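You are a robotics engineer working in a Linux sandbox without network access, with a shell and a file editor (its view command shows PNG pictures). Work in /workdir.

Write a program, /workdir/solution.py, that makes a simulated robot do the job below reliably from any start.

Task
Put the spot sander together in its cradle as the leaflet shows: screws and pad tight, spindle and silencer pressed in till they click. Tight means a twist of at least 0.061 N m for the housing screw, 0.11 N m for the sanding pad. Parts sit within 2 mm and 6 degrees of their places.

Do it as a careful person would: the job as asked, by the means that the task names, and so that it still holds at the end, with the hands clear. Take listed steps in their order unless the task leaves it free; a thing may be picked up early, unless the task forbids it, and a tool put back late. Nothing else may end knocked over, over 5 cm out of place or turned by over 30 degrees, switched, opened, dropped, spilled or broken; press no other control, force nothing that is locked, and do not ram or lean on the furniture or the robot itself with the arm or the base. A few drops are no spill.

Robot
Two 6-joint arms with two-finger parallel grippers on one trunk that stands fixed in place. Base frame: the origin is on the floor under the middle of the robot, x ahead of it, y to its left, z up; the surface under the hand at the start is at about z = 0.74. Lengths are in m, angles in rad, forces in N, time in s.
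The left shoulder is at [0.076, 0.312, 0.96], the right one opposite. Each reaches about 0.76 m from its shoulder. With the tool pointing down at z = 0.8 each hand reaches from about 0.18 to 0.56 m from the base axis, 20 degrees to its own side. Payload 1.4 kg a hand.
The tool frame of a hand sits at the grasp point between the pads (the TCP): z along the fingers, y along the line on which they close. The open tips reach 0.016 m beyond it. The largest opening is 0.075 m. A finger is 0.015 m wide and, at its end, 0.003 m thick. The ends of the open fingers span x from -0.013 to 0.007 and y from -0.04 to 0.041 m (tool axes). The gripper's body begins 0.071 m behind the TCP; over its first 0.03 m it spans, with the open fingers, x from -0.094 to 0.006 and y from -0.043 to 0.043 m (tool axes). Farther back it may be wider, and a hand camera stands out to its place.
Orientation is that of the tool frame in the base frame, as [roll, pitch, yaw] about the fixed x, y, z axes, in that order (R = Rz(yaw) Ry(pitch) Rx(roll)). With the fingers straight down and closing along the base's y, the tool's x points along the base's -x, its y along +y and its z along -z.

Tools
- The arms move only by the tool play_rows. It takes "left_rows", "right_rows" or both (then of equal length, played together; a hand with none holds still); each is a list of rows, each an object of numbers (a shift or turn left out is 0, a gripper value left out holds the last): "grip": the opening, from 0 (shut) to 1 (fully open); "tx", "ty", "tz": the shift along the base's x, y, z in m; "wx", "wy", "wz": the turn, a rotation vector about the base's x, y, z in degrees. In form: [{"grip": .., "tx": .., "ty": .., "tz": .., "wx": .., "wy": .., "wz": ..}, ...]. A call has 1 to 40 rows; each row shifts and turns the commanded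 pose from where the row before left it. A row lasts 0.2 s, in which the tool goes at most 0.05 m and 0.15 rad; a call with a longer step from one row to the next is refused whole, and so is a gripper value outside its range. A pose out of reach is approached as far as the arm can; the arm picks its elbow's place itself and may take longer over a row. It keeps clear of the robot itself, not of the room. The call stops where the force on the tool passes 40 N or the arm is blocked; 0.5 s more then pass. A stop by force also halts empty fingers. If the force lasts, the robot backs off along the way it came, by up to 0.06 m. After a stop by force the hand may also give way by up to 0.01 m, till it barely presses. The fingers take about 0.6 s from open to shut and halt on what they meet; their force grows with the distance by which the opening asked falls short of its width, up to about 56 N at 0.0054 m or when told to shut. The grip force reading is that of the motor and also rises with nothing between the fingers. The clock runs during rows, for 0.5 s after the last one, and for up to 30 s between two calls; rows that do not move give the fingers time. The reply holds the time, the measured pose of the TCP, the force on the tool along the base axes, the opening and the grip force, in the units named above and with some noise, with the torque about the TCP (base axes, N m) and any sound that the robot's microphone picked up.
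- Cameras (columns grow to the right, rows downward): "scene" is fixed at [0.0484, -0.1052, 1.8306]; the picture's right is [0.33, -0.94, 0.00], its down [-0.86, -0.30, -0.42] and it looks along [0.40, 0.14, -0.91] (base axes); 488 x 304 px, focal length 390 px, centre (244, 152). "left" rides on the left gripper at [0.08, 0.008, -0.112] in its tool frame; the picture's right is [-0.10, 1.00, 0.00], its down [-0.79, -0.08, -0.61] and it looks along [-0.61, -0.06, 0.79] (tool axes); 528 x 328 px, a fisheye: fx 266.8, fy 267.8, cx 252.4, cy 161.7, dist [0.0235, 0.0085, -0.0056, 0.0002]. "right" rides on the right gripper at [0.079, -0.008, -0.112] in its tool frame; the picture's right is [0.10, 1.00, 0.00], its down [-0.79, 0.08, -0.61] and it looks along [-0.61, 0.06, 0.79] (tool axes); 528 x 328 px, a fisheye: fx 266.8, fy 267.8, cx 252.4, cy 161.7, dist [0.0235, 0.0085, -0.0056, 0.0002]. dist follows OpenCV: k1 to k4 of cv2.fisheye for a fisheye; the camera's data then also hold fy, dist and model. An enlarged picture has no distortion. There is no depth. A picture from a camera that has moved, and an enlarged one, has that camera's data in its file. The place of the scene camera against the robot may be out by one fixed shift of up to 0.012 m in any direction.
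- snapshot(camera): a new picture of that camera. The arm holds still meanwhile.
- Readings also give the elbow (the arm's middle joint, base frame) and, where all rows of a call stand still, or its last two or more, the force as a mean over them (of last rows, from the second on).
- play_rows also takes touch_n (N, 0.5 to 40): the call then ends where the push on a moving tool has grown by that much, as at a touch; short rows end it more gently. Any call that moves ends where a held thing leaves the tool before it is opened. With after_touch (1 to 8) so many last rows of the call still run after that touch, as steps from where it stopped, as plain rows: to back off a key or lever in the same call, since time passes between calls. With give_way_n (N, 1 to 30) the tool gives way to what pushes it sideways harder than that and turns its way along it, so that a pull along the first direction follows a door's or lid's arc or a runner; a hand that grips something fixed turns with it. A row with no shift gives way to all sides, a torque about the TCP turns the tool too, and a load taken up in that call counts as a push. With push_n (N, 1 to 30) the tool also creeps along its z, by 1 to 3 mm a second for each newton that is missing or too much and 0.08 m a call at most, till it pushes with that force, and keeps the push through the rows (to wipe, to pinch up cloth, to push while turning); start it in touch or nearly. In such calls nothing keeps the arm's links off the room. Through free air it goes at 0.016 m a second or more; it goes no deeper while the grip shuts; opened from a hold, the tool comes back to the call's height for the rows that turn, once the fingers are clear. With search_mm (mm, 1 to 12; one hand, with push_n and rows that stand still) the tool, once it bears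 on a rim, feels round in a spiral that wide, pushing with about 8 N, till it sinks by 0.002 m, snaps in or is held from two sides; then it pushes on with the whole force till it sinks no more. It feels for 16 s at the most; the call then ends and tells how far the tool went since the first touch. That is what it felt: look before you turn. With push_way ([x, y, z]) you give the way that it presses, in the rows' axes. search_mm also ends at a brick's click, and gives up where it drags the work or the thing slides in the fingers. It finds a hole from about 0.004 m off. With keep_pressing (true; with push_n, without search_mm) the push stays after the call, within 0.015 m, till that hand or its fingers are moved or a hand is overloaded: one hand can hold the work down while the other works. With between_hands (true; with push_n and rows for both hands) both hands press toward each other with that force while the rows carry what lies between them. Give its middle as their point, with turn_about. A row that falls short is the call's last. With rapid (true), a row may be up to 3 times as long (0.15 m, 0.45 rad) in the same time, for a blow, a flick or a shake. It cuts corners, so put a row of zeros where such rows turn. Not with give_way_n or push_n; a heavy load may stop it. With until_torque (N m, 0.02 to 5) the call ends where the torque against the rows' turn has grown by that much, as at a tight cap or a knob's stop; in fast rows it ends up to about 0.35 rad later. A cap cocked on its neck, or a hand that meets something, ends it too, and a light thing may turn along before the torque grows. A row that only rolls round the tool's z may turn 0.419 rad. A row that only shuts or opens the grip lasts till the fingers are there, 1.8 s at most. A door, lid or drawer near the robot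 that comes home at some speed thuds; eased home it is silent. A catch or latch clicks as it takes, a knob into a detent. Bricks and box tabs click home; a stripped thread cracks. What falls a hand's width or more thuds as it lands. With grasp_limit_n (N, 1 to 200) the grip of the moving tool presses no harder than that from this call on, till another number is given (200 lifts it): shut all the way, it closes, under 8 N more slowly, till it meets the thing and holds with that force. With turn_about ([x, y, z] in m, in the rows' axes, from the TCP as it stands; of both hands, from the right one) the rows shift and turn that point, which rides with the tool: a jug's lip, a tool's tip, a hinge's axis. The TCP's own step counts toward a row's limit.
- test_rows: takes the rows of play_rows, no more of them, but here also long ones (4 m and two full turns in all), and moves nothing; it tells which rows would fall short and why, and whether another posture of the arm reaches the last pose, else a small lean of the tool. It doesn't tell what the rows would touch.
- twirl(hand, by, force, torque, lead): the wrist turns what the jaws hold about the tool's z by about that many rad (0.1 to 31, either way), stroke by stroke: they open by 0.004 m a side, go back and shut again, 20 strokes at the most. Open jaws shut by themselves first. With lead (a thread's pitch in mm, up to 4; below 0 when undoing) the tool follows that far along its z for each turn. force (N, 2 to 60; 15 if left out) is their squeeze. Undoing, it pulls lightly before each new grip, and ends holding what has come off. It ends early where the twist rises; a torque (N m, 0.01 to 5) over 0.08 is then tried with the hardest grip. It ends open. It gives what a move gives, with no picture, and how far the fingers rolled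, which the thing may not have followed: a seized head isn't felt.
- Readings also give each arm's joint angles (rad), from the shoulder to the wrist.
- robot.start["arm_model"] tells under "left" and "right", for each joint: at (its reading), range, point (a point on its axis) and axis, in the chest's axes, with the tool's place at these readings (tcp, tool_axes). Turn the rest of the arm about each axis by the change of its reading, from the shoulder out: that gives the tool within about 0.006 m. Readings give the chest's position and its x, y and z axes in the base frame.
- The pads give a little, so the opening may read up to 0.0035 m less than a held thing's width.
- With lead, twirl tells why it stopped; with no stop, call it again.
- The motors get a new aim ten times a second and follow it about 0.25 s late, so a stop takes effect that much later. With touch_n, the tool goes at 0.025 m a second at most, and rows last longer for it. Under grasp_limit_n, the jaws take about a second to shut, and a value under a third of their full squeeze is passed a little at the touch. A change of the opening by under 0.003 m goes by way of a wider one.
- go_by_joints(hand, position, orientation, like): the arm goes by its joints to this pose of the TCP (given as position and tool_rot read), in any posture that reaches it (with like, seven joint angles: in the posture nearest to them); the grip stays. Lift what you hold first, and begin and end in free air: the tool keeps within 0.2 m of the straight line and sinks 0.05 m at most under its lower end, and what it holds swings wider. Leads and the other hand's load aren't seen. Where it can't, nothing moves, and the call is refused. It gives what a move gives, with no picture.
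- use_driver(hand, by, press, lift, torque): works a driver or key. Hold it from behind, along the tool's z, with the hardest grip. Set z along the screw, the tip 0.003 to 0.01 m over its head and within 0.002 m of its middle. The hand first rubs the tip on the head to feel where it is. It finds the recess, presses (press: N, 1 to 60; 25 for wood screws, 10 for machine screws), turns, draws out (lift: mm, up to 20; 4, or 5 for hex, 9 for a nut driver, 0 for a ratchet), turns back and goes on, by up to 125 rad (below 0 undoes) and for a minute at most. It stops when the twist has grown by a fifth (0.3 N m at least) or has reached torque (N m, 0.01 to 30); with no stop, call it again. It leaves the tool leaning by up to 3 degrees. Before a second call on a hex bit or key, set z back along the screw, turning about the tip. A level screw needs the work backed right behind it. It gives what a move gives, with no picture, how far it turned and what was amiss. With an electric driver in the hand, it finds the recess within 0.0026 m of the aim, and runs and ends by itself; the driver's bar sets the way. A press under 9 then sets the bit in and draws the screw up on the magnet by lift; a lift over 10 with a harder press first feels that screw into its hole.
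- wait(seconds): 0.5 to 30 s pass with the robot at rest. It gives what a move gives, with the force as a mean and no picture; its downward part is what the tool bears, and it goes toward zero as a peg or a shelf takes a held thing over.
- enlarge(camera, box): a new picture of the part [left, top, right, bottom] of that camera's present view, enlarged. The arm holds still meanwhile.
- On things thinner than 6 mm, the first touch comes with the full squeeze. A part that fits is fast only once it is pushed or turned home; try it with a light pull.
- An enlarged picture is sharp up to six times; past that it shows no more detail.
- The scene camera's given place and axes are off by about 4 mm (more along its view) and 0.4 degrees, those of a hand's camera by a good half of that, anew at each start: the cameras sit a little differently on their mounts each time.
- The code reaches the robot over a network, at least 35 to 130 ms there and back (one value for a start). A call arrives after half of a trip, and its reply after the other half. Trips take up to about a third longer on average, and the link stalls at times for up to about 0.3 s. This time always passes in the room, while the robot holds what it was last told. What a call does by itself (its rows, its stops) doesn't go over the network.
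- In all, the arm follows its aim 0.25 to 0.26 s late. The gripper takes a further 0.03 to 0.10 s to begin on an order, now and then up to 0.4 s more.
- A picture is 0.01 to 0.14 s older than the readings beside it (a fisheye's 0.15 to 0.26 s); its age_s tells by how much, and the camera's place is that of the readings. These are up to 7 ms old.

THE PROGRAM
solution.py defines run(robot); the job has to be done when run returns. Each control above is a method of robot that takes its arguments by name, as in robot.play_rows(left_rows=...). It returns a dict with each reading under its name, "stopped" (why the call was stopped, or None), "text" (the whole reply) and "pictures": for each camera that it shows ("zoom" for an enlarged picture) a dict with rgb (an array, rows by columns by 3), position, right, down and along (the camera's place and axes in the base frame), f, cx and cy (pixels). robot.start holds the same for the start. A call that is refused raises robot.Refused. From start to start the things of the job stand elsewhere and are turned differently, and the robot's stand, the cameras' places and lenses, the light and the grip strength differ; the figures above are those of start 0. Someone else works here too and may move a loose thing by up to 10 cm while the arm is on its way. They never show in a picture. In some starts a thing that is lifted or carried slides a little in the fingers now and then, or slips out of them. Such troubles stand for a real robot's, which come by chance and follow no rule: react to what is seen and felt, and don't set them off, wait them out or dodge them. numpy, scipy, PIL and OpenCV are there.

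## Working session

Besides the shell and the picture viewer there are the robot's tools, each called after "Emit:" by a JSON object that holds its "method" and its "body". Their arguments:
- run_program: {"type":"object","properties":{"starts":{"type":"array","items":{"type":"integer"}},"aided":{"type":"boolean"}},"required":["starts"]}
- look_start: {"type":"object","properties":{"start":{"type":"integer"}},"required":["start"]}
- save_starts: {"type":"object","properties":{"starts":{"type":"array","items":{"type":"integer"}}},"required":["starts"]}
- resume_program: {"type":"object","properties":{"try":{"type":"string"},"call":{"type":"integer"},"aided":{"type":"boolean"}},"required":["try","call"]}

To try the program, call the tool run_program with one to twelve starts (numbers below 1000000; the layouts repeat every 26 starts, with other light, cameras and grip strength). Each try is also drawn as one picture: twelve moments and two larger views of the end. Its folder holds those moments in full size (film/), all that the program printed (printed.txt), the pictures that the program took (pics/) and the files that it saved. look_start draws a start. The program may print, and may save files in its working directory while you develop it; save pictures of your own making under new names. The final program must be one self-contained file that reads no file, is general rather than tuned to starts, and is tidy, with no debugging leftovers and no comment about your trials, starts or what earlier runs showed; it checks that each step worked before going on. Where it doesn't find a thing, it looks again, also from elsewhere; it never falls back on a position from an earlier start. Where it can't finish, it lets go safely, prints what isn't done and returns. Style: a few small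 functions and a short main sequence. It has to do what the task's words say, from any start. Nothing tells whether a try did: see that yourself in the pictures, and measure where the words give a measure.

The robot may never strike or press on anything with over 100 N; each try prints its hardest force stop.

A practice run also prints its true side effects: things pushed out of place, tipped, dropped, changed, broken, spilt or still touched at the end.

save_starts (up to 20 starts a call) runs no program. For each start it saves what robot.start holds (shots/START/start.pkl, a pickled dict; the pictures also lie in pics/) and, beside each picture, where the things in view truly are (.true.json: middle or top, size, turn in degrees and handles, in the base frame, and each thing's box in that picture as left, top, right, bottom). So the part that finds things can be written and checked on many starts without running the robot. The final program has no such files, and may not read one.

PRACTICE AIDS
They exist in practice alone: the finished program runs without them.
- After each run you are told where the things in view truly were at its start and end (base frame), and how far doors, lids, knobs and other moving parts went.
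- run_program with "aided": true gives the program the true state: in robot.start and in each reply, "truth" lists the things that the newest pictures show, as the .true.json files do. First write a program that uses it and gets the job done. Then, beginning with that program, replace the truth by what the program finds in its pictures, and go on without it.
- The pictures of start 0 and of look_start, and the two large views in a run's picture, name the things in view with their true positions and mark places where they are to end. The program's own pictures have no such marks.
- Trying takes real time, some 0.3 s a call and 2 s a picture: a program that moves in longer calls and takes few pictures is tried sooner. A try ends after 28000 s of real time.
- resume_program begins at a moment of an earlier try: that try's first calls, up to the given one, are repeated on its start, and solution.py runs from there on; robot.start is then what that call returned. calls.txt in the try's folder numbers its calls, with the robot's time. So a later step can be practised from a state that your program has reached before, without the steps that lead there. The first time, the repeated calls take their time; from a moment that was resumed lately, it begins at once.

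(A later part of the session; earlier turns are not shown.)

```bash
cd /workdir; cat src/a_kin.py src/b_shape.py src/c_models.py
```

```text
from collections import namedtuple

import numpy as np
import cv2
from scipy.spatial import ConvexHull
from scipy.spatial.transform import Rotation

MM = 0.001
DEG = np.pi / 180
TABLE = 0.74
UP = np.array([0.0, 0.0, 1.0])


# ---------------------------------------------------------------- poses

def pose(p=(0, 0, 0), R=np.eye(3)):
    T = np.eye(4)
    T[:3, :3], T[:3, 3] = R, p
    return T


def rot(v):
    return cv2.Rodrigues(np.asarray(v, float))[0]


def rotvec(R):
    return Rotation.from_matrix(R[:3, :3]).as_rotvec()


def flat(x=0.0, y=0.0, z=0.0, yaw=0.0):
    return pose((x, y, z), rot((0, 0, yaw)))


def inv(T):
    return pose(-T[:3, :3].T @ T[:3, 3], T[:3, :3].T)


def carry(T, points):
    """Points in the frame of a pose, or of each of many poses, as points in the outer frame."""
    return np.asarray(points) @ T[..., :3, :3].swapaxes(-1, -2) + (T[:3, 3] if T.ndim == 2 else T[..., None, :3, 3])


def shifted(T, by):
    T = T.copy()
    T[..., :3, 3] += by
    return T


def nudged(T, d):
    """T shifted by d[:3] and turned about its own origin by d[3:]."""
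    return pose(T[:3, 3] + d[:3], rot(d[3:]) @ T[:3, :3])


def gap(A, B):
    """The nudge that takes A to B."""
    return np.r_[B[:3, 3] - A[:3, 3], rotvec(B[:3, :3] @ A[:3, :3].T)]


def yaw_of(T):
    return np.arctan2(T[1, 0] - T[0, 1], T[0, 0] + T[1, 1])


def wrap(a, period=2 * np.pi):
    return (a + period / 2) % period - period / 2


def unit(v):
    return v / np.maximum(np.linalg.norm(v, axis=-1, keepdims=True), 1e-12)


def tool(p, heading, lean):
    """Fingers down and closing level, their tips leant forward toward the heading."""
    return pose(p, rot((0, 0, heading)) @ rot((0, np.pi - lean, 0)))


# ---------------------------------------------------------------- the arm's linkage

SHOULDER = {'left': np.array([0.06, 0.3, 0.96]), 'right': np.array([0.06, -0.3, 0.96])}
UPPER, FORE, FORE_BEND, WRIST = 0.264, np.hypot(0.245, 0.06), np.arctan2(0.06, 0.245), 0.074
TCP_FROM_WRIST = np.array([0.044, 0.0, 0.1663])
LOW = np.array([-2.5, -1.535, 0.3, -1.535, -1.535, -2.059])
HIGH = np.array([2.5, 2.059, 3.054, 1.535, 1.535, 2.059])


def linkage(hand, q):
    """Tool pose, and a point and the axis of each joint."""
    R = rot((0, 0, q[0]))
    across = R[:, 1]
    shoulder = SHOULDER[hand] + 0.02 * R[:, 0]
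    elbow = shoulder + R @ [UPPER * np.sin(q[1]), 0, UPPER * np.cos(q[1])]
    slope = q[1] + q[2] - np.pi / 2
    fore = elbow + R @ [FORE * np.cos(slope - FORE_BEND), 0, -FORE * np.sin(slope - FORE_BEND)]
    R = R @ rot((0, slope + q[3], 0))
    wrist, swing = fore + WRIST * R[:, 0], R[:, 2]
    R = R @ rot((0, 0, q[4])) @ rot((0, np.pi / 2, 0)) @ rot((0, 0, q[5]))
    points = np.array([SHOULDER[hand], shoulder, elbow, fore, wrist, wrist])
    axes = np.array([UP, across, across, across, swing, R[:, 2]])
    return pose(wrist + R @ TCP_FROM_WRIST, R), points, axes


def forward(hand, q):
    return linkage(hand, q)[0]


def joints(hand, T):
    """Joint angles for tool poses; out of reach, the elbow's angle comes out under its range."""
    R = T[..., :3, :3]
    w = np.moveaxis(T[..., :3, 3] - R @ TCP_FROM_WRIST - SHOULDER[hand], -1, 0)
    turn = np.arctan2(w[1], w[0])
    c, s = np.cos(turn)[..., None], np.sin(turn)[..., None]
    ahead, aside = c * R[..., 0, :] + s * R[..., 1, :], c * R[..., 1, :] - s * R[..., 0, :]
    pitch, swing = np.arctan2(-R[..., 2, 2], ahead[..., 2]), np.arcsin(np.clip(aside[..., 2], -1, 1))
    out, up = np.hypot(w[0], w[1]) - 0.02 - WRIST * np.cos(pitch), w[2] + WRIST * np.sin(pitch)
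    cos = (out ** 2 + up ** 2 - UPPER ** 2 - FORE ** 2) / (2 * UPPER * FORE)
    bend = np.where(cos <= 1, np.arccos(np.clip(cos, -1, 1)), 1 - cos)
    lift = np.arctan2(out, up) - np.arctan2(FORE * np.sin(bend), UPPER + FORE * np.cos(bend))
    elbow = bend + FORE_BEND
    return np.stack([turn, lift, elbow, pitch + np.pi / 2 - lift - elbow, swing, np.arctan2(aside[..., 0], aside[..., 1])], -1)


def levers(q):
    """About how far out from each joint the weight beyond it hangs."""
    slope = q[..., 1] + q[..., 2] - np.pi / 2
    wrist = 0.12 * np.cos(slope + q[..., 3])
    elbow = wrist + FORE * np.cos(slope - FORE_BEND)
    none = 0 * wrist
    return np.stack([none, elbow + UPPER * np.sin(q[..., 1]), elbow, wrist, 0.05 * np.sin(q[..., 4]), none], -1)


def slack(q):
    """How far the nearest joint is from its end; negative out of reach."""
    return np.minimum(q - LOW, HIGH - q).min(-1)


# ---------------------------------------------------------------- shapes (built in mm, kept in m)

def polar(r, degrees):
    return r * np.cos(degrees * DEG), r * np.sin(degrees * DEG)


class Shape:
    """Solids and hollows for telling what hides what, and sample points along the edges."""

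    def __init__(self, step=1.5):
        self.step, self.solids, self.tops, self.hollows, self.walls = step, [], [], [], []
        self.points, self.tangents, self.dark = np.zeros((0, 3)), np.zeros((0, 3)), np.zeros((0, 3))
        self.low, self.high = np.full(3, np.inf), np.full(3, -np.inf)

    def _solid(self, solid, corners):
        self.solids.append(solid)
        self.tops.append(np.max(corners, 0)[2] * MM)
        self.low, self.high = np.min([self.low, *np.multiply(corners, MM)], 0), np.max([self.high, *np.multiply(corners, MM)], 0)

    @property
    def middle(self):
        return (self.low + self.high) / 2

    @property
    def radius(self):
        return np.hypot((self.high - self.low)[:2].max(), (self.high - self.low)[2]) / 2

    def _edge(self, points, tangents, dark=0.0):
        self.points = np.vstack([self.points, points * MM])
        self.tangents = np.vstack([self.tangents, np.broadcast_to(tangents, points.shape)])
        self.dark = np.vstack([self.dark, np.broadcast_to(dark, points.shape)])
        return self

    def line(self, a, b, dark=0.0):
        a, b = np.array(a, float), np.array(b, float)
        length = np.linalg.norm(b - a)
        end = min(0.9, length / 4)
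        along = np.linspace(end, length - end, max(2, int(length / self.step)))
        return self._edge(a + np.outer(along / length, b - a), (b - a) / length, dark)

    def ring(self, r, z, at=(0, 0), dark=0, gaps=None):
        """A circle; dark is 1 where its inside is the darker side, -1 where its outside is."""
        a = np.linspace(0, 2 * np.pi, max(14, int(2 * np.pi * r / self.step)), endpoint=False)
        if gaps is not None:
            a = a[np.abs(wrap(a, gaps[0])) * r > gaps[1]]
        out = np.c_[np.cos(a), np.sin(a), 0 * a]
        return self._edge(out * r + [*at, z], np.cross(UP, out), -dark * out)

    def disc(self, r, z0, z1, at=(0, 0), rims=(0, 1), wall=True):
        self._solid(np.array([*at, r, z0, z1]) * MM, [(at[0] - r, at[1] - r, z0), (at[0] + r, at[1] + r, z1)])
        for k in rims:
            self.ring(r, (z0, z1)[k], at)
        if wall:
            self.walls += [np.array([*at, r, z]) * MM for z in np.linspace(z0 + 1, z1 - 1, max(2, int((z1 - z0) / self.step)))]
        return self

    def bore(self, r, z0, z1, at=(0, 0), rims=(1,), dark=0):
        self.hollows.append(np.array([*at, r, z0, z1]) * MM)
        for k in rims:
            self.ring(r, (z0, z1)[k], at, dark * k)
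        return self

    def box(self, size, z0, z1, at=(0, 0), turn=0, edges='tsb', hollow=False):
        R = rot((0, 0, turn * DEG))
        c = np.array([[-1, -1, 0], [1, -1, 0], [1, 1, 0], [-1, 1, 0]]) * [size[0] / 2, size[1] / 2, 0] @ R.T + [*at, 0]
        normals = np.vstack([R.T, -R.T])
        half = np.array([size[0], size[1], z1 - z0]) / 2
        planes = np.c_[normals, (normals @ [*at, (z0 + z1) / 2] + np.r_[half, half]) * MM]
        if hollow:
            self.hollows.append(planes)
        else:
            self._solid(planes, np.vstack([c + z0 * UP, c + z1 * UP]))
        for a, b in zip(c, np.roll(c, 1, 0)):
            for kind, p, q in (('t', a + z1 * UP, b + z1 * UP), ('s', a + z0 * UP, a + z1 * UP), ('b', a + z0 * UP, b + z0 * UP)):
                if kind in edges:
                    self.line(p, q)
        return self

    def hull(self, corners):
        planes = np.unique(ConvexHull(np.array(corners, float) * MM).equations.round(7), axis=0)
        self._solid(planes * [1, 1, 1, -1], corners)
        return self

    def outline(self, eye):
        """Edge points, their tangents and dark sides, with the round walls' outlines as seen from the eye."""
        P, D = [self.points], [self.tangents]
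        if self.walls:
            w = np.array(self.walls)
            to_eye = eye[:2] - w[:, :2]
            facing = np.arctan2(to_eye[:, 1], to_eye[:, 0])
            spread = np.arccos(np.minimum(w[:, 2] / np.linalg.norm(to_eye, axis=1), 1))
            for a in (facing + spread, facing - spread):
                P.append(np.c_[w[:, 0] + w[:, 2] * np.cos(a), w[:, 1] + w[:, 2] * np.sin(a), w[:, 3]])
                D.append(np.tile(UP, (len(w), 1)))
        P = np.vstack(P)
        return P, np.vstack(D), np.vstack([self.dark, np.zeros((len(P) - len(self.dark), 3))])

    def distance(self, points, floor):
        """About how far each point lies outside those solids that stand higher than the floor."""
        found = np.full(points.shape[:-1], np.inf)
        for s in (s for s, top in zip(self.solids, self.tops) if top > floor):
            if s.ndim == 1:
                d = np.stack([np.hypot(points[..., 0] - s[0], points[..., 1] - s[1]) - s[2], s[3] - points[..., 2], points[..., 2] - s[4]], -1)
            else:
                d = points @ s[:, :3].T - s[:, 3]
            found = np.minimum(found, np.linalg.norm(np.maximum(d, 0), axis=-1) + np.minimum(d.max(-1), 0))
        return found

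    def hides(self, points, eye, grow):
        """Which of the points the shape, grown by that much, hides from the eye."""
        rays = eye - points
        hidden = np.zeros(len(points), bool)
        hollows = [passage(h, points, rays, max(-grow, 0) + 1e-5) for h in self.hollows]
        for solid in self.solids:
            a, b = passage(solid, points, rays, grow)
            a = np.maximum(a, 0)
            if (a < b).any():
                for _ in range(2):
                    for enter, leave in hollows:
                        a = np.where((enter <= a) & (a < leave), leave, a)
                hidden |= a < np.minimum(b, 1)
        return hidden


def passage(solid, points, rays, grow):
    """Where rays enter and leave an upright cylinder (x, y, r, z0, z1) or a body bounded by planes."""
    a, b = np.full(len(points), -np.inf), np.full(len(points), np.inf)
    if solid.ndim == 1:
        p, d = points[:, :2] - solid[:2], rays[:, :2]
        dd, pd = (d * d).sum(1) + 1e-18, (p * d).sum(1)
        root = np.sqrt(np.maximum(pd ** 2 - dd * ((p * p).sum(1) - (solid[2] + grow) ** 2), 0))
        a, b = (-pd - root) / dd, (-pd + root) / dd
        solid = np.array([[0, 0, 1, solid[4]], [0, 0, -1, -solid[3]]])
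    speed = rays @ solid[:, :3].T + 1e-15
    t = (solid[:, 3] + grow - points @ solid[:, :3].T) / speed
    return (np.maximum(a, np.where(speed < 0, t, -np.inf).max(1)),
            np.minimum(b, np.where(speed > 0, t, np.inf).min(1)))


# ---------------------------------------------------------------- the bench and the parts
# The bench frame stands on the table under the sander's axis, with the handle along -y.

PINS = [polar(23.5, a) for a in (30, 150)]
SCREW_HOLES = [polar(32.8, a) for a in (90, 210, 330)]
SILENCER_HOLE = (0, -66.05)


def cradle_shape():
    s = Shape(2.5).box((119.5, 169.6), 0, 11.1, (0, -15), edges='t')
    for side in (-1, 1):
        s.ring(3.9, 12.4, (48 * side, 58.2)).ring(3.9, 12.4, (48 * side, -88.4))
        s.box((13.7, 23.8), 12.5, 33.7, (21.63 * side, -68.05))
    for a in (90, 200, 340):
        s.box((15.74, 27.8), 12.5, 33.7, polar(46.65, a), a)
    return s


def head_shape():
    s = Shape(2.0).disc(38, 12, 38, rims=(1,), wall=False).bore(14.2, 35, 38, rims=(0, 1)).bore(6.45, 20, 35)
    for at in SCREW_HOLES:
        s.bore(2.5, 20, 38, at, dark=1)
    for at in PINS:
        s.disc(1.8, 38, 71, at, rims=())
    s.box((28, 46.8), 12, 36.6, (0, -60.5), edges='t').bore(5.26, 20, 36.6, SILENCER_HOLE, dark=1)
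    return s.box((7.5, 7.2), 38, 45, (0, -34.5), edges='').box((18, 50), 14, 34, (0, -108), edges='')


def pinned_shape(height):
    s = Shape().disc(27.9, 0, height)
    for at in PINS:
        s.bore(2.2, 0, height, at, dark=1)
    return s


def rotor_shape():
    s = Shape(1).disc(16, 2, 22, rims=()).disc(9, 0, 2, rims=(), wall=False).bore(6.33, 0, 22, dark=1)
    s.ring(16, 2, gaps=(72 * DEG, 2.4)).ring(16, 22, gaps=(72 * DEG, 2.4))
    for a in range(0, 360, 72):
        R = rot((0, 0, a * DEG))
        s.box((9, 3.56), 0, 22, polar(12.64, a), a, edges='', hollow=True)
        s.line(R @ [8.14, -1.78, 22], R @ [8.14, 1.78, 22], R[:, 0])
        for y in (-1.78, 1.78):
            s.line(R @ [8.14, y, 22], R @ [15.9, y, 22], -np.sign(y) * R[:, 1]).line(R @ [15.9, y, 2], R @ [15.9, y, 22])
    return s


def housing_shape():
    s = Shape(2).disc(38, 0, 44).disc(18, 44, 55.6).bore(6.63, 0, 55.6, dark=1).bore(28.3, -1, 40, rims=())
    for at in SCREW_HOLES:
        s.bore(2.44, 0, 44, at, dark=1)
    for side in (-1, 1):
        s.line((1.6 * side, -19, 44.1), (1.6 * side, -37.5, 44.1), (side, 0, 0))
    return s


CRADLE, HEAD = cradle_shape(), head_shape()
VANE_RACK = Shape(3).box((24, 170), 0, 13.7, (60, 240))
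SCREW_RACK = Shape(3).box((40, 240), 0, 45, (-25, -300)).bore(6.5, 0, 45, (-25, -365), dark=1)
PAD_RACK = Shape(3).box((36, 170), 0, 44.3, (80, -290))
HEX_KEY = Shape().box((30, 74), 104, 130, (79, -343), edges='').disc(5, 40, 110, (79, -343), rims=(), wall=False)
LEAFLET = Shape().hull([(x, y, z) for x, z in ((180, 0), (270, 285), (350, 0)) for y in (-290, 200)])

BEARING = Shape(1).disc(13.85, 0, 8).bore(6.6, 0, 8, rims=(0, 1)).ring(11.9, 8, dark=1).ring(8.6, 8, dark=-1)
BRONZE_PLATE = pinned_shape(8).bore(9.5, 0, 8)
GREY_PLATE = pinned_shape(8).bore(14.45, 3, 8, rims=(0, 1)).bore(6.75, 0, 3)
CYLINDER = pinned_shape(20).bore(18.86, 0, 20, (0, -2), rims=(0, 1))
ROTOR, HOUSING = rotor_shape(), housing_shape()
VANE = Shape(0.8).box((7.5, 2.9), 0, 19)
SCREW = Shape(0.8).disc(2.4, 0, 50.2, rims=()).disc(4, 50.2, 55)
SPINDLE = Shape().disc(6, 6, 62, rims=()).disc(4.5, 0, 6, rims=(), wall=False).disc(20, 62, 76).bore(4.5, 66, 76, dark=1)
SILENCER = Shape(1).disc(5, 0, 10, rims=()).disc(8, 10, 13.3).disc(6.95, 13.3, 28.5, rims=(1,))
PAD = Shape(2).disc(4, 0, 15, rims=()).disc(31, 15, 27)


# ---------------------------------------------------------------- the hand, in the tool frame

FINGER_SECTIONS = np.array([(16, 5.6, -4.5, 2.2), (3, 6.9, -14.6, 4.6), (-12, 7.6, -26, 7), (-25, 8.2, -37, 11.5),
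                            (-45, 9.2, -58, 19), (-60, 10, -94, 23)])


def finger_shape(side):
    """A finger with its pad at y = 0. A section is its z, the x of its two edges and its thickness."""
    s = Shape(1)
    corners = np.array([[(x, y * side, z) for x in (front, back) for y in (0, thick)] for z, front, back, thick in FINGER_SECTIONS])
    for a, b in zip(corners, corners[1:]):
        s.hull(np.vstack([a, b]))
    outer = np.array([(6.3, 3.18, 14.8), (6.9, 4.88, 3), (7.3, 6.05, -5), (7.6, 6.92, -12), (8.2, 11.45, -25)])
    inner = np.array([(5.6, 0.53, 16), (-4.5, 0.16, 16), (-23, 0.16, -8), (-36, 0.96, -25)])
    for points, dark in ((outer * (1, side, 1), -side), (inner * (1, side, 1), side)):
            s.line(a, b, (0, dark, 0))
    for _ in range(3):
        s.line((5.6, 0.3 * side, 16), (5.6, 1.3 * side, 16), -UP)
    return s


FINGERS = {side: finger_shape(side) for side in (-1, 1)}
PALM = Shape().box((112, 100), -78, -56, (-40, 0), edges='').disc(32, -200, -78, (-44, 0), rims=(), wall=False)
CAMERA = Shape().box((110, 40), -136, -102, (48, 0), edges='')
LINK = Shape().disc(55, -50, 50)


def fingers(width):
    return [(FINGERS[side], flat(y=side * width / 2)) for side in (-1, 1)]


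def finger_balls():
    """Balls (x, y, z, radius) that fill the finger on the +y side."""
    balls = []
    for z in (15, 13, 10.5, 8, 5, 2, -1, -4, -8, -12, -17, -22, -28, -35, -43, -52):
        front, back, thick = (np.interp(-z, -FINGER_SECTIONS[:, 0], FINGER_SECTIONS[:, k]) for k in (1, 2, 3))
        r = min(thick / 2, 5)
        for y in {r, thick - r}:
            balls += [(x, y, z, r) for x in np.linspace(front - r, back + r, int((front - back) / max(2.2, 1.3 * r)) + 1)]
    return np.array(balls) * MM


FINGER_BALLS = finger_balls()
PALM_BALLS = np.array([(x, y, -68, 12) for x in range(0, -91, -15) for y in range(-48, 49, 16)]
                      + [(x, 0, -122, 10) for x in range(-5, 76, 10)] + [(85, y, -118, 16) for y in (-8, 8)]
                      + [(-44, 0, z, 40) for z in (-110, -140, -170, -200)]) * MM


def hand_balls(width):
    finger = FINGER_BALLS + [0, width / 2, 0, 0]
    return np.vstack([finger, finger * [1, -1, 1, 1], PALM_BALLS])
```

```bash
cd /workdir; cat src/d_vision.py src/e_arm.py
```

```text
# ---------------------------------------------------------------- fitting shapes to pictures

def camera_pose(picture):
    axes = np.array([picture['right'], picture['down'], picture['along']]).T
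    return pose(picture['position'], Rotation.from_matrix(axes).as_matrix())


class View:
    """An undistorted picture, its camera's pose, and what blocks its sight as (shape, pose, margin)."""

    def __init__(self, picture, T=None):
        self.rgb, self.f = picture['rgb'], picture['f']
        self.centre = np.array([picture['cx'], picture['cy']]) - 0.5
        self.T = camera_pose(picture) if T is None else T
        self.size = np.array(self.rgb.shape[1::-1])
        self.tone = cv2.GaussianBlur(np.log(self.rgb.astype(np.float32) + 25), (0, 0), 0.7)
        self.blockers = []

    def pixels(self, points):
        p = carry(inv(self.T), points)
        return p[..., :2] / np.maximum(p[..., 2:], 1e-3) * self.f + self.centre

    def rays(self, pixels):
        p = (np.asarray(pixels, float) - self.centre) / self.f
        return np.concatenate([p, np.ones_like(p[..., :1])], -1) @ self.T[:3, :3].T

    def inside(self, pixels, margin):
        return ((pixels > margin) & (pixels < self.size - 1 - margin)).all(-1)

    def blocked(self, points, blockers):
        hidden = np.zeros(len(points), bool)
        for shape, T, grow in blockers:
            back = inv(T)
            hidden |= shape.hides(carry(back, points), carry(back, self.T[:3, 3]), grow)
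        return hidden

    def edges(self, group, T, margin=3):
        """The edge samples of a group of (shape, pose) at T that this view should show, in T's frame."""
        placed = [(shape, T @ at, -0.12 * MM) for shape, at in group]
        found = []
        for shape, at in group:
            P, D, dark = shape.outline(carry(inv(T @ at), self.T[:3, 3]))
            found.append(np.stack([carry(at, P), D @ at[:3, :3].T, dark @ at[:3, :3].T], 1))
        found = np.vstack(found)
        found = found[self.inside(self.pixels(carry(T, found[:, 0])), margin)]
        return found[~self.blocked(carry(T, found[:, 0]), placed + self.blockers)]

    def project(self, samples, T):
        """Pixels of edge samples, their normals (toward the dark side, if known) and whether that is known."""
        X = carry(T, samples[:, 0])
        uv = self.pixels(X)
        along = unit(self.pixels(X + 1e-4 * samples[:, 1] @ T[:3, :3].T) - uv)
        normal = np.c_[-along[:, 1], along[:, 0]]
        side = np.sign(((self.pixels(X + 1e-4 * samples[:, 2] @ T[:3, :3].T) - uv) * normal).sum(1).round(9))
        return uv, normal * np.where(side == 0, 1, side)[:, None], side != 0

    def sample(self, image, pixels):
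        pixels = pixels.astype(np.float32)
        return cv2.remap(image, pixels[..., 0], pixels[..., 1], cv2.INTER_LINEAR, borderMode=cv2.BORDER_REPLICATE)

    def nearest_edges(self, uv, normal, signed, reach):
        """For each sample, the offset along its normal of the likeliest edge, and that edge's clarity (0 to 1)."""
        steps = np.arange(-np.ceil(reach) - 2, np.ceil(reach) + 3)
        line = uv[:, None] + steps[:, None] * normal[:, None]
        along = np.c_[normal[:, 1], -normal[:, 0]][:, None]
        tone = sum(self.sample(self.tone, line + k * along) for k in (-1.5, 0, 1.5)) / 3
        slope = tone[:, 2:] - tone[:, :-2]
        strength = np.linalg.norm(slope, axis=2)
        strength *= ~(signed[:, None] & (slope.sum(2) > 0))
        left, mid, right = strength[:, :-2], strength[:, 1:-1], strength[:, 2:]
        offset = steps[2:-2] + 0.5 * (left - right) / np.minimum(left - 2 * mid + right, -1e-6)
        clarity = np.where((mid >= left) & (mid > right) & (mid > FAINT_EDGE), mid / (mid + CLEAR_EDGE), 0)
        best = (clarity * np.exp(-0.7 * np.minimum(offset / reach, 9) ** 2)).argmax(1)[:, None]
        clarity = np.take_along_axis(clarity, best, 1)[:, 0]
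        return np.where(clarity > 0, np.take_along_axis(offset, best, 1)[:, 0], 99), clarity

    def edge_maps(self):
        """How clearly an edge runs through each pixel, for eight directions, at half size."""
        if not hasattr(self, 'maps'):
            half = cv2.resize(self.tone, None, fx=0.5, fy=0.5, interpolation=cv2.INTER_AREA)
            gx, gy = cv2.Sobel(half, -1, 1, 0) / 4, cv2.Sobel(half, -1, 0, 1) / 4
            whole = np.sqrt((gx ** 2 + gy ** 2).sum(2)) + 1e-6
            self.maps = []
            for a in np.arange(8) * np.pi / 8:
                part = np.linalg.norm(gx * np.cos(a) + gy * np.sin(a), axis=2).astype(np.float32)
                self.maps.append(cv2.GaussianBlur((part / whole) ** 6 * whole ** 2 / (whole ** 2 + 0.02), (0, 0), 0.8))
        return self.maps


FAINT_EDGE, CLEAR_EDGE = 0.035, 0.12


def best_shifts(view, group, T, reach, count=1):
    """The shifts in the picture, up to reach pixels, that lay most of the group's edges on edges."""
    samples = view.edges(group, T, -reach / 2)
    if len(samples) < 10:
        return [np.zeros(2)]
    uv, normal, _ = view.project(samples[::1 + len(samples) // 500], T)
    r = int(reach / 2) + 1
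    pad = 2 * r + 1
    maps = [np.pad(m, pad, constant_values=0.15) for m in view.edge_maps()]
    bins = np.round(np.arctan2(normal[:, 1], normal[:, 0]) * 8 / np.pi).astype(int) % 8
    score = np.zeros((2 * r + 1, 2 * r + 1), np.float32)
    for (x, y), k in zip(np.round(uv / 2 - 0.25).astype(int) + pad, bins):
        score += maps[k][y - r:y + r + 1, x - r:x + r + 1]
    peaks = np.argwhere(score == cv2.dilate(score, np.ones((7, 7))))
    return 2.0 * (peaks[np.argsort(-score[tuple(peaks.T)])[:count], ::-1] - r)


def swung(view, T, shift):
    """T turned about the camera so that it moves by that shift in the picture."""
    eye = view.T[:3, 3]
    at = np.clip(view.pixels(T[:3, 3]), 0, view.size)
    a, b = unit(view.rays([at, at + shift]))
    R = rot(np.cross(a, b))
    return pose(eye + R @ (T[:3, 3] - eye), R @ T[:3, :3])


def doubt(shift, turn):
    """The covariance of a pose that is known to so many mm and degrees."""
    return np.diag(np.r_[np.broadcast_to(shift, 3) * MM, np.broadcast_to(turn, 3) * DEG] ** 2)


Fit = namedtuple('Fit', 'T cov match count')


def fit(views, group, T, cov, reaches=(8, 5, 3, 2), prior=None):
    """Refines the pose of a group of shapes on the edges in the views. match is the share of edges found."""
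    prior, stiffness = T if prior is None else prior, np.linalg.inv(cov)
    H, hits = stiffness, np.zeros(0)
    for k, reach in enumerate(reaches):
        if k in (0, len(reaches) - 2):
            seen = [(view, view.edges(group, T)) for view in views]
            seen = [(view, samples) for view, samples in seen if len(samples) > 3]
        if not seen:
            break
        rows, offsets, clarity = [], [], []
        for view, samples in seen:
            uv, normal, signed = view.project(samples, T)
            offset, clear = view.nearest_edges(uv, normal, signed, reach)
            X = carry(T, samples[:, 0])
            p = carry(inv(view.T), X)
            pull = np.c_[normal, -(normal * p[:, :2]).sum(1) / p[:, 2]] * view.f / p[:, 2:] @ view.T[:3, :3].T
            rows.append(np.c_[pull, np.cross(X - T[:3, 3], pull)])
            offsets.append(offset)
            clarity.append(clear)
        J, offset, clarity = np.vstack(rows), np.concatenate(offsets), np.concatenate(clarity)
        d, home = np.zeros(6), gap(T, prior)
        for width in (1.0, 0.6, 0.4, 0.35):
            w = clarity / (1 + ((offset - J @ d) / (width * reach)) ** 2) ** 2 / EDGE_NOISE ** 2
            H = J.T @ (J * w[:, None]) + stiffness
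            d = np.linalg.solve(H, J.T @ (w * offset) + stiffness @ home)
        hits = np.exp(-0.5 * (offset - J @ d) ** 2) * np.minimum(clarity * 2, 1)
        T = nudged(T, d)
    return Fit(T, np.linalg.inv(H), hits.mean() if len(hits) else 0.0, len(hits))


EDGE_NOISE = 1.5


def best_turn(view, group, T, period):
    """T turned about its own z to where the group's holes, slots and marks show best."""
    def score(turned):
        samples = marks[~view.blocked(carry(turned, marks[:, 0]), view.blockers)]
        if len(samples) == 0:
            return 0
        offset, clarity = view.nearest_edges(*view.project(samples, turned), 4)
        return (clarity * np.exp(-0.5 * (offset / 2.5) ** 2)).sum() / (len(samples) + 0.2 * len(marks))
    shape = group[0][0]
    marks = np.stack([shape.points, shape.tangents, shape.dark], 1)
    marks = marks[shape.dark.any(1) & (np.hypot(*shape.points[:, :2].T) > 7.5 * MM)]
    return max((T @ flat(yaw=a) for a in np.arange(0, period, 1.5 * DEG)), key=score)


def search(view, group, T, cov, reach, period=0, enough=0.8):
    """The best fit of a group within reach (m) of T, at any turn if it has a period."""
    pixels = min(reach * view.f / np.linalg.norm(T[:3, 3] - view.T[:3, 3]), 260)
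    best = None
    for shift in best_shifts(view, group, T, pixels, 4):
        start = pose(swung(view, T, shift)[:3, 3], T[:3, :3])
        found = fit([view], group, start, cov, (12, 8, 5, 3, 2))
        for _ in range(2 if period else 0):
            found = fit([view], group, best_turn(view, group, found.T, period), cov, (8, 5, 3, 2))
        if best is None or found.match > best.match:
            best = found
        if best.match > enough:
            break
    return best


# ---------------------------------------------------------------- an arm and where its hand truly is

class Trouble(Exception):
    """A step did not work."""


class Calibration:
    """A Kalman filter for the errors of an arm's readings.

    Its state: for each joint an offset, a passing error, a gain, a sag and a backlash; then the place of
    the base in the bench frame and a turn of the camera on its mount.
    """
    PASSING = np.array([1.5, 1.5, 2.5, 4, 2.5, 4]) * 1e-3
    USUAL = np.array([0, 0.9, 1.5, 0.6, 0, 0])
    BACKLASH = np.array([2.9, 1.5, 1.8, 2, 2, 2.4]) * 1e-3

    def __init__(self, hand, base):
        self.hand, self.lash = hand, np.zeros(6)
        self.x = np.r_[np.zeros(12), [-0.025] * 6, np.zeros(6), -self.BACKLASH, base, np.zeros(3)]
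        self.P = np.diag(np.r_[[0.05] * 6, self.PASSING, [0.012] * 6, 0, [0.05] * 4, 0, [0.0007] * 6,
                               0.008, 0.008, 0.004, [0.004] * 3] ** 2)

    @property
    def base(self):
        return self.x[30:33]

    def terms(self, q, lash):
        return np.ones(6), np.ones(6), q - self.USUAL, levers(q), self.lash if lash is None else lash

    def true_joints(self, q, lash=None):
        return q + sum(term * x for term, x in zip(self.terms(q, lash), self.x[:30].reshape(5, 6)))

    def true_pose(self, q):
        return shifted(forward(self.hand, self.true_joints(q)), self.base)

    def read_joints(self, T, lash=None):
        """What the joints read with the tool truly at T."""
        true = q = joints(self.hand, shifted(T, -self.base))
        for _ in range(3):
            q = q + true - self.true_joints(q, lash)
        return q

    def lash_after(self, change):
        return np.clip(self.lash + change / self.BACKLASH, -1, 1)

    def moved(self, change):
        self.lash = self.lash_after(change)
        keep = np.ones(len(self.x))
        keep[6:12] = np.exp(-np.linalg.norm(change) / 0.4 - 0.02)
        self.x, self.P = self.x * keep, self.P * np.outer(keep, keep)
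        self.P[6:12, 6:12] += np.diag((1 - keep[6:12] ** 2) * self.PASSING ** 2)

    def effect(self, q, camera, p):
        """How each state shifts and turns what the camera places at p."""
        _, points, axes = linkage(self.hand, self.true_joints(q))
        about_joints = np.vstack([np.cross(axes, p - points - self.base).T, axes.T])
        about_camera = np.vstack([np.cross(camera[:3, :3].T, p - camera[:3, 3]).T, camera[:3, :3]])
        return np.hstack([*(about_joints * term for term in self.terms(q, None)), np.eye(6, 3), about_camera])

    def correct(self, q, camera, seen, known, cov):
        """Learns from a fit of a thing whose pose is known to cov, and returns the thing's likeliest pose."""
        H = self.effect(q, camera, seen.T[:3, 3])
        weight = np.linalg.inv(H @ self.P @ H.T + 2 * seen.cov + doubt(0.1, 0.1) + cov)
        miss, gain = gap(seen.T, known), self.P @ H.T @ weight
        self.x, self.P = self.x + gain @ miss, self.P - gain @ H @ self.P
        return nudged(known, -cov @ weight @ miss)


def fisheye_pixel(picture, d):
    off_axis = np.hypot(d[0], d[1])
    a = np.arctan2(off_axis, d[2])
    r = a * np.polyval([*picture['dist'][::-1], 1], a * a) / max(off_axis, 1e-9)
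    return np.array([picture['cx'] + picture['f'] * r * d[0], picture['cy'] + picture['fy'] * r * d[1]])


class Arm:
    """An arm. It comes to every exact place from above and with each joint from the same side, so that
    friction and backlash always leave about the same lead between a joint's aim and its reading."""
    SIDES = np.array([-1, 1, 1, -1, -1, -1])
    ASIDE = np.array([8, 0, 0, 0, 10, 12]) * 1e-3

    def __init__(self, robot, hand, base):
        self.robot, self.hand, self.model = robot, hand, Calibration(hand, base)
        self.q, self.held, self.in_hand = None, None, None
        self.lead = self.SIDES * np.array([2.5, 5, 3, 3, 1.5, 3]) * 1e-3
        self.take(robot.start)
        self.aim = forward(hand, self.q)
        self.lens = self.mount = inv(self.aim) @ camera_pose(robot.start['pictures'][hand])
        self.optics = {k: robot.start['pictures'][hand][k] for k in ('f', 'fy', 'cx', 'cy', 'dist')}

    def take(self, reply):
        h = self.hand
        q = joints(h, pose(reply[h + '_position'], Rotation.from_euler('xyz', reply[h + '_tool_rot']).as_matrix()))
        if self.q is not None:
            self.model.moved(q - self.q)
        self.q, self.width, self.force = q, reply[h + '_grip_width'], np.array(reply[h + '_contact_force'])
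        return reply

    @property
    def T(self):
        return self.model.true_pose(self.q)

    @property
    def camera(self):
        return self.T @ self.lens @ pose(R=rot(self.model.x[33:]))

    def slack(self, T):
        q = self.model.read_joints(T)
        return np.minimum(slack(q), slack(self.model.true_joints(q)))

    def bearing(self, p):
        """The direction in which the arm reaches out to p."""
        out = p - self.model.base - SHOULDER[self.hand]
        return np.arctan2(out[1], out[0])

    def play(self, aims, width=None, **options):
        """Plays a row for each commanded pose."""
        for first in range(0, len(aims), 40):
            rows = []
            for aim in aims[first:first + 40]:
                d = gap(self.aim, aim)
                shift, turn = d[:3].round(4), (d[3:] / DEG).round(1)
                self.aim = nudged(self.aim, np.r_[shift, turn * DEG])
                rows.append(dict(zip(('tx', 'ty', 'tz', 'wx', 'wy', 'wz'), np.r_[shift, turn].tolist())))
                if width is not None:
                    rows[-1]['grip'] = float(np.clip(width / WIDEST, 0, 1))
            reply = self.take(self.robot.play_rows(**{self.hand + '_rows': rows}, **options))
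            if reply['stopped']:
                self.aim = forward(self.hand, self.q)
                break
        return reply

    def grip(self, width, **options):
        return self.play([self.aim], width, **options)

    def aim_for(self, T):
        return self.model.read_joints(T, self.SIDES) + self.lead

    def move(self, aims, step=0.04, **options):
        """Goes through these joint aims, in rows at most a step long."""
        aims = [joints(self.hand, self.aim), *aims]
        return self.play([T for a, b in zip(aims, aims[1:]) for T in sweep(self.hand, a, b, step)], **options)

    def go(self, *poses, **options):
        return self.move([self.aim_for(T) for T in (*poses, poses[-1])], **options)

    def come_down(self, q, T, fine=False):
        """Drops from a little higher to the joint aims q, meant for T. In a fine drop the shoulder does not turn."""
        up = self.aim_for(shifted(T, 0.008 * UP)) - self.aim_for(T)
        aside = self.ASIDE * (np.arange(6) >= fine)
        return self.move([q + up + aside, q + up, q + 0.6 * up, q + 0.3 * up, q, q], 0.012)

    def change_for(self, T, fine=False):
        """The change of the joints that takes the tool to T; a fine one leaves the shoulder's turn to the wrist."""
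        change = self.model.read_joints(T) - self.q
        if not fine:
            return change
        _, points, axes = linkage(self.hand, self.q)
        tip = carry(forward(self.hand, self.q) @ self.in_hand, [0, 0, 0])
        J = np.vstack([np.cross(axes, tip - points).T / (0.1 * MM), axes.T / (0.5 * DEG)])
        return np.r_[0, np.linalg.lstsq(J[:, 1:], J @ change, rcond=None)[0]]

    def settle(self, T, within=1.5 * MM, height=1.5 * MM, tries=5):
        """Comes to T by the readings."""
        for k in range(tries):
            self.come_down(self.aim_for(T), T)
            miss = gap(self.T, T)
            self.lead += self.change_for(T) * (0.5 if k else 0.8)
            if np.hypot(*miss[:2]) < within and abs(miss[2]) < height:
                return True
        return False

    def body(self):
        """The hand's shapes, each with its pose."""
        return [(shape, self.T @ at) for shape, at in fingers(self.width) + [(PALM, np.eye(4))]]

    def limbs(self):
        """The whole arm as obstacles to the other."""
        _, points, _ = linkage(self.hand, self.model.true_joints(self.q))
        line = [a + (b - a) * k for a, b in ((points[2], points[3]), (points[3], points[4])) for k in (0, 0.25, 0.5, 0.75)]
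        return self.body() + [(CAMERA, self.T)] + [(LINK, pose(p + self.model.base)) for p in line]

    def look(self, p, radius):
        """An enlarged picture of the ball of that radius around p."""
        d = carry(inv(self.camera), p)
        half = np.clip(self.optics['f'] * radius / np.linalg.norm(d), 30, 150)
        middle = np.clip(fisheye_pixel(self.optics, d), half, np.array([528, 328]) - half)
        picture = self.robot.enlarge(camera=self.hand, box=np.r_[middle - half, middle + half].tolist())['pictures']['zoom']
        view = View(picture, self.camera)
        view.blockers = [(shape, T, 1.2 * MM) for shape, T in self.body()]
        return view

    def learn(self, view, seen, known, cov=np.zeros((6, 6))):
        """Corrects the arm's errors, and the view's pose, by a fit in that view."""
        before = self.camera
        T = self.model.correct(self.q, view.T, seen, known, cov)
        change = self.camera @ inv(before)
        view.T = change @ view.T
        view.blockers = [(shape, change @ at, grow) for shape, at, grow in view.blockers]
        return T

    def find_fingers(self):
        """Places the camera against the open fingers."""
        view = self.look(carry(self.T, [0, 0, -0.003]), 0.058)
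        view.T, view.blockers, group = self.mount, [], fingers(self.width)
        found = search(view, group, np.eye(4), doubt(5, 0.2), 0.009)
        if found.match > 0.6:
            self.lens = inv(found.T) @ self.mount
        return found.match > 0.6


WIDEST = 0.075


def sweep(hand, a, b, step):
    """Tool poses along the straight way between two sets of joint angles, at most a step apart."""
    count = 1
    while True:
        poses = [forward(hand, a + (b - a) * k / count) for k in range(count + 1)]
        gaps = np.array([gap(A, B) for A, B in zip(poses, poses[1:])])
        most = max(np.linalg.norm(gaps[:, :3], axis=1).max() / step, np.linalg.norm(gaps[:, 3:], axis=1).max() / 0.14)
        if most <= 1:
            return poses[1:]
        count = int(count * most) + 1
```

```bash
cd /workdir; cat src/f_plan.py src/g_bench.py src/h_hands.py
```

```text
# ---------------------------------------------------------------- parts, and the ways to hold them

LEANS = np.arange(-30, 55, 6) * DEG
HEADINGS = np.arange(0, 360, 4) * DEG


class Part:
    """A part, held across `width` with the fingertips `low` above its foot (mm).

    It looks the same after a turn by `period` (0 if round), and goes `depth` deep into its seat on its mate.
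    """

    def __init__(self, name, shape, width, low, period, mate, seat, depth, T=None, leans=LEANS, headings=HEADINGS, inset=0):
        self.name, self.shape, self.period, self.mate, self.seat, self.T = name, shape, period * DEG, mate, seat, T
        self.width, self.low, self.depth, self.fitted = width * MM, low * MM, depth * MM, False
        self.grasps = np.array([[self.grasp(heading, lean, inset * MM) for heading in headings] for lean in leans])
        self.group = [(shape, np.eye(4))]

    def grasp(self, heading, lean, inset):
        """The tool's pose in the part's frame: the part's axis crosses the pads near their lowest corner."""
        aside = 2.8 * MM * np.clip(lean / (25 * DEG), -1, 1)
        height = self.low + (5 * MM - abs(aside)) * abs(np.sin(lean))
        return tool(height * UP, heading, lean) @ flat(-0.55 * MM - aside, 0, inset - 0.016)

    @property
    def goal(self):
        return (self.mate.T if self.mate.fitted else self.mate.goal) @ self.seat

    def seats(self):
        """The poses on its mate that are as good as each other."""
        return np.array([self.seat @ flat(yaw=a) for a in np.arange(0, 6.28, self.period or 4 * DEG)])

    def balls(self):
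        """Balls that fill its round or boxed outline."""
        balls = []
        for s in self.shape.solids:
            r, z0, z1 = s[2:] if s.ndim == 1 else (self.shape.high[0], self.shape.low[2], self.shape.high[2])
            size = min(r, (z1 - z0) / 2, 4 * MM)
            for z in np.linspace(z0 + size, z1 - size, int((z1 - z0) / 0.008) + 1):
                for ring in {r - size, (r - size) / 2}:
                    balls += [(*polar(ring, a), z, size) for a in np.linspace(0, 360, int(ring / MM) + 1, endpoint=False)]
        return np.array(balls)


def clearance(poses, balls, obstacles, most=0.02, floor=-np.inf):
    """For each tool pose, how far the balls stay from the obstacles, up to `most`."""
    points, found = carry(poses, balls[:, :3]), np.full(len(poses), most)
    low, high = points.min(1), points.max(1)
    for shape, T in obstacles:
        corners = carry(T, np.array(np.meshgrid(*zip(shape.low, shape.high))).reshape(3, -1).T)
        a, b = corners.min(0) - most, corners.max(0) + most
        if ((low < b + 0.04) & (high > a - 0.04)).all(1).any():
            i, j = np.nonzero(((points > a - balls[:, 3:]) & (points < b + balls[:, 3:])).all(2))
            np.minimum.at(found, i, shape.distance(carry(inv(T), points[i, j]), floor - T[2, 3]) - balls[j, 3])
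    return found


def reach_ease(arm, tools, rise):
    """How easily the arm takes these tool poses, and the same a rise higher; minus infinity if it can't."""
    room = np.minimum(arm.slack(tools), arm.slack(shifted(tools, rise * UP)) + 0.02)
    q = arm.model.read_joints(tools)
    camera = carry(tools, [arm.lens[:3, 3]])[..., 0, 2]
    lean = np.arcsin(np.clip(-tools[..., 2, 0], -1, 1))
    ease = np.minimum(room, 0.35) / 0.35 - 0.5 * np.abs(lean - 12 * DEG) - 0.1 * np.abs(q[..., 5])
    return np.where((room > 0.06) & (camera > 0.028) & (np.abs(tools[..., 2, 1]) < 0.12), ease, -np.inf)


def hold_ease(arm, tools, width, rise, obstacles, floor=-np.inf):
    """reach_ease, counting also how much room the hand has there and on its way up."""
    ease = reach_ease(arm, tools, rise)
    able = ease > -np.inf
    if able.any():
        room = np.min([clearance(shifted(tools[able], up * UP), hand_balls(w), obstacles, 7 * MM, floor)
                       for up, w in ((0, width), (0, width + OPENING), (0.015, width + OPENING), (0.035, width + OPENING))], 0)
        ease[able] += np.where(room > 0.3 * MM, 1.5 * np.sqrt(np.maximum(room, 0) / (7 * MM)) - 1.5, -np.inf)
    return ease


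OPENING = 9 * MM


def any_turn(part, ease):
    """For each grasp, the best ease among the turns that leave the part looking the same."""
    steps = round(part.period / (2 * np.pi) * ease.shape[1]) or 1
    return np.max([np.roll(ease, k, 1) for k in range(0, ease.shape[1], steps)], 0)


def both(a, b):
    return np.minimum(a, b) + 0.2 * np.maximum(np.maximum(a, b), -9)


# ---------------------------------------------------------------- ways through the air

def raised(arm, T, height):
    """T lifted to that height, and drawn in toward the shoulder as far as the reach demands."""
    a = arm.bearing(T[:3, 3])
    poses = np.array([shifted(T, [-k * np.cos(a), -k * np.sin(a), height - T[2, 3]]) for k in np.arange(0, 0.2, 0.004)])
    room = arm.slack(poses)
    return poses[np.argmax(np.minimum(room, 0.04))]


def climb(arm, T, height):
    return [raised(arm, T, z) for z in np.linspace(T[2, 3], height, max(int((height - T[2, 3]) / 0.02 + 1.9), 0))[1:]]


def route(arm, goal, balls, obstacles):
    """The lowest way to the goal that keeps clear: the poses of its climb, and those of its descent."""
    best = (-np.inf, [], [goal])
    for height in (0, 0.07, 0.1, 0.13, 0.16, 0.19, 0.23):
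        up, down = climb(arm, arm.T, height), climb(arm, goal, height)[::-1] + [goal]
        q = joints(arm.hand, shifted(np.array([arm.T] + up + down), -arm.model.base))
        poses = shifted(np.array([T for a, b in zip(q, q[1:]) for T in sweep(arm.hand, a, b, 0.012)]), arm.model.base)
        poses = np.array([arm.T, *poses])
        room = clearance(poses, balls, obstacles)
        room = np.minimum(room, (carry(poses, balls[:, :3])[..., 2] - balls[:, 3]).min(1))
        gone = np.r_[0, np.cumsum(np.linalg.norm(np.diff(poses[:, :3, 3], axis=0), axis=1))]
        need = np.minimum(np.minimum(room[0] + 0.12 * gone, room[-1] + 0.12 * (gone[-1] - gone)) - 2.5 * MM, 0.015)
        best = max(best, ((room - need).min() - 0.002 * height, up, down), key=lambda way: way[0])
        if (room >= need).all():
            return up, down
    return best[1:]


# ---------------------------------------------------------------- the bench with its parts, and both arms

def at(x, y, z, degrees=0):
    return flat(x * MM, y * MM, z * MM, degrees * DEG)


FIXTURES = [(shape, np.eye(4)) for shape in (CRADLE, VANE_RACK, SCREW_RACK, PAD_RACK, HEX_KEY, LEAFLET)]


class Bench:
    def __init__(self, robot, origin):
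        self.robot = robot
        self.arms = [Arm(robot, hand, -origin) for hand in ('left', 'right')]
        self.head = head = Part('head', HEAD, 76, 0, 360, None, None, 0, np.eye(4), leans=())
        self.bronze = Part('bronze plate', BRONZE_PLATE, 56, 0.5, 360, head, at(0, 0, 38), 34)
        self.rotor = Part('rotor', ROTOR, 32, 12, 72, self.bronze, at(0, 0, 6, -90), 2)
        self.cylinder = Part('cylinder', CYLINDER, 56, 8, 360, head, at(0, 0, 46), 26)
        self.vanes = [Part('vane', VANE, 2.9, 11.5, 180, self.rotor, at(*polar(12.5, 72 * k), 2, 72 * k), 20,
                           at(60, 172 + 34 * k, 7), headings=(0, np.pi)) for k in range(5)]
        self.grey = Part('grey plate', GREY_PLATE, 56, 0.5, 360, head, at(0, 0, 66), 6)
        self.bearings = [Part('bearing', BEARING, 28, 2.8, 0, head, at(0, 0, 35), 3),
                         Part('bearing', BEARING, 28, 2.8, 0, self.grey, at(0, 0, 3), 5)]
        self.housing = Part('housing', HOUSING, 36, 45, 360, head, at(0, 0, 38), 39)
        self.screws = [Part('screw', SCREW, 8, 48.5, 0, self.housing, at(*hole, -0.2), 44, at(-25, -200 - 32 * k, 9))
                       for k, hole in enumerate(SCREW_HOLES)]
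        self.spindle = Part('spindle', SPINDLE, 40, 68, 0, self.housing, at(0, 0, -6), 62, leans=np.arange(-30, 115, 6) * DEG, inset=5)
        self.silencer = Part('silencer', SILENCER, 13.9, 18, 0, head, at(*SILENCER_HOLE, 26.6), 10, at(-25, -302, 36))
        self.pad = Part('pad', PAD, 62, 17, 0, self.spindle, at(0, 0, 67), 8, at(80, -245, 36))
        self.parts = [head, *self.bearings, self.bronze, self.rotor, self.cylinder, *self.vanes, self.grey, self.housing,
                      *self.screws, self.spindle, self.silencer, self.pad]
        head.fitted = True

    def other(self, arm):
        return self.arms[arm is self.arms[0]]

    def obstacles(self, *left_out):
        held = [arm.held for arm in self.arms]
        return FIXTURES + [(p.shape, p.T) for p in self.parts if p.T is not None and p not in (*left_out, *held)]

    def sander(self):
        """The cradle and what is fitted in it so far."""
        return FIXTURES[:1] + [(p.shape, p.T) for p in self.parts if p.fitted]

    def travel(self, arm, goal, width=None):
        balls = hand_balls(max(arm.width, width or 0))
        if arm.held:
            own = arm.held.balls()
            balls = np.vstack([balls, np.c_[carry(arm.in_hand, own[:, :3]), own[:, 3]]])
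        up, down = route(arm, goal, balls, self.obstacles() + self.other(arm).limbs())
        if arm.go(*up, *up[-1:], *down[:1], *down, width=width)['stopped']:
            raise Trouble(f"the {arm.hand} arm was stopped on its way")

    def park(self, arm):
        side = 1 if arm.hand == 'left' else -1
        self.travel(arm, tool(np.array([0.29, 0.35 * side, 0.94]) + arm.model.base, 0.2 * side, 10 * DEG))

    def look(self, arm, p, radius, *subjects):
        """A view in which all but the subjects block the sight."""
        view = arm.look(p, radius)
        things = self.obstacles() + self.other(arm).body()
        things += [(a.held.shape, a.T @ a.in_hand) for a in self.arms if a.held]
        view.blockers += [(shape, T, 1.5 * MM) for shape, T in things if not any(shape is s and np.allclose(T, at) for s, at in subjects)]
        return view

    def viewpoint(self, arm, p, distance, offset=0.0, lean=10 * DEG):
        """The tool pose nearest to that lean from which the camera has p in sight, clear of the fingers."""
        for lean in np.arange(lean, 60 * DEG, 4 * DEG):
            T = tool((0, 0, 0), arm.bearing(p) + offset, lean)
            T = shifted(T, p - carry(T @ arm.lens, [0, -distance * np.sin(12 * DEG), distance * np.cos(12 * DEG)]))
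            while clearance(T[None], hand_balls(WIDEST), self.obstacles())[0] < 0.015 or T[2, 3] < 0.04:
                T = shifted(T, 0.01 * UP)
            if arm.slack(T) > 0.1:
                break
        return T

    def sight(self, arm, reach=0.006, radius=0.075):
        """Corrects the arm by a look at the sander; returns the view if the sander showed in it."""
        group = self.sander()
        view = self.look(arm, np.array([0, -0.005, 0.04]), radius, *group)
        found = search(view, group, np.eye(4), doubt(10, 3), reach, enough=0.7)
        if found.match < 0.5:
            return None
        arm.learn(view, found, np.eye(4))
        return view

    def locate(self, arm, part, reach, turned):
        """Finds a part that stands on the table within reach of where it was; tells whether it showed."""
        view = self.look(arm, carry(part.T, part.shape.middle), part.shape.radius + reach + 0.006, (part.shape, part.T))
        found = search(view, part.group, part.T, doubt(10, (3, 3, 10)), reach + 0.002, part.period if turned else 0)
        if found.match < 0.55:
            return False
        level = flat(*found.T[:2, 3], 0, yaw_of(found.T))
        part.T = arm.learn(view, found, level, doubt((100, 100, 0.2), (0.2, 0.2, 90)))
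        return True

    def goal_ease(self, arm, part):
        floor = part.goal[2, 3] + part.low + 3 * MM
        return any_turn(part, hold_ease(arm, part.goal @ part.grasps, part.width, part.depth + 0.008, self.obstacles(part), floor))

    def pick_ease(self, arm, part):
        return hold_ease(arm, part.T @ part.grasps, part.width, 0.02, self.obstacles(part))


# ---------------------------------------------------------------- picking up and putting in

def best_grasp(bench, part):
    """The arm and the grasp that suit both where the part is and where it goes."""
    eases = np.array([both(bench.goal_ease(arm, part), bench.pick_ease(arm, part)) for arm in bench.arms])
    k, i, j = np.unravel_index(eases.argmax(), eases.shape)
    return bench.arms[k], part.grasps[i, j], eases.max()


def pick(bench, arm, part, grasp, force=40):
    above = (part.shape.high[2] - part.low + 0.008) * UP
    bench.travel(arm, shifted(part.T @ grasp, above), min(part.width + OPENING + 0.003, WIDEST))
    if not bench.locate(arm, part, 0.008, False):
        raise Trouble(f'the {part.name} is not where it was')
    T = part.T @ grasp
    arm.go(shifted(T, above))
    arm.settle(T)
    arm.grip(0, grasp_limit_n=force)
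    if abs(arm.width - part.width + 1.5 * MM) > 3 * MM:
        raise Trouble(f'the fingers missed the {part.name}')
    arm.held, arm.in_hand = part, inv(arm.T) @ part.T
    arm.in_hand[1, 3] = 0
    arm.go(shifted(arm.T, 0.02 * UP), step=0.01)


def see_held(bench, arm, view=None):
    """Measures how the part sits in the fingers."""
    part, T = arm.held, arm.T @ arm.in_hand
    view = view or bench.look(arm, carry(T, part.shape.middle), part.shape.radius + 0.008, (part.shape, T))
    found = search(view, part.group, T, doubt(2, 3), 0.004)
    if found.match > 0.5:
        arm.in_hand = inv(arm.T) @ found.T
    return found


def choose_seat(bench, arm):
    """Of the seats that are as good as each other, takes the one that suits the hold."""
    part = arm.held
    seats, floor = part.seats(), part.goal[2, 3] + part.low + 3 * MM
    ease = hold_ease(arm, part.mate.T @ seats @ inv(arm.in_hand), part.width, part.depth + 0.008, bench.obstacles(), floor)
    part.seat = seats[ease.argmax()]
    return ease.max()


def see_both(bench, arm):
    """Looks at the held part and at its mate in one picture; returns the part's goal as seen there."""
    part, group = arm.held, bench.sander()
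    view = bench.look(arm, (carry(arm.T @ arm.in_hand, part.shape.middle) + [0, 0, 0.036]) / 2, 0.06, *group)
    found = search(view, group, np.eye(4), doubt(10, 3), 0.008, enough=0.7)
    if found.match < 0.45:
        raise Trouble('the sander is out of sight')
    before = view.T
    arm.learn(view, found, np.eye(4))
    frame = view.T @ inv(before) @ found.T
    others = view.blockers
    view.blockers = others + [(shape, frame @ T, 0.3 * MM) for shape, T in group if shape is not part.mate.shape]
    mate = fit([view], part.mate.group, frame @ part.mate.T, doubt((0.5, 0.5, 0.1), (0.1, 0.1, 0.7)), (6, 4, 3, 2))
    view.blockers = [b for b in others if b[0] is not part.shape] + [(shape, frame @ T, 0.3 * MM) for shape, T in group]
    see_held(bench, arm, view)
    return mate.T @ part.seat


def outward(arm):
    """The level directions away from the shoulder and across."""
    a = arm.model.true_joints(arm.q)[0]
    return np.array([np.cos(a), np.sin(a), 0]), np.array([-np.sin(a), np.cos(a), 0])


def align(bench, arm, offset):
    """Brings the held part to that offset from its goal, and returns the tool's pose for the goal."""
    T = shifted(arm.held.goal, offset) @ inv(arm.in_hand)
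    q, fine = arm.aim_for(T), False
    for k in range(10):
        arm.come_down(q, T, fine)
        goal = see_both(bench, arm) @ inv(arm.in_hand)
        T = shifted(goal, offset)
        miss = gap(arm.T @ arm.in_hand, T @ arm.in_hand)
        out, across = (miss[:3] @ d for d in outward(arm))
        log('   miss out %.2f across %.2f z %.1f' % (out / MM, across / MM, miss[2] / MM), miss[3:] / DEG, fine)
        done = k > 0 and abs(across) < 0.2 * MM and abs(out) < 1.0 * MM and abs(miss[2]) < 2 * MM and np.abs(miss[3:]).max() < 0.7 * DEG
        fine = abs(across) < 1.2 * MM
        share = 0.5 if k else 1
        q = q + arm.change_for(T, fine) * ([0, share, share, share, 0, 0] if done else [1, share, share, share, 1, 1])
        if done:
            break
    arm.lead = q - arm.model.read_joints(T, arm.SIDES)
    return goal
```

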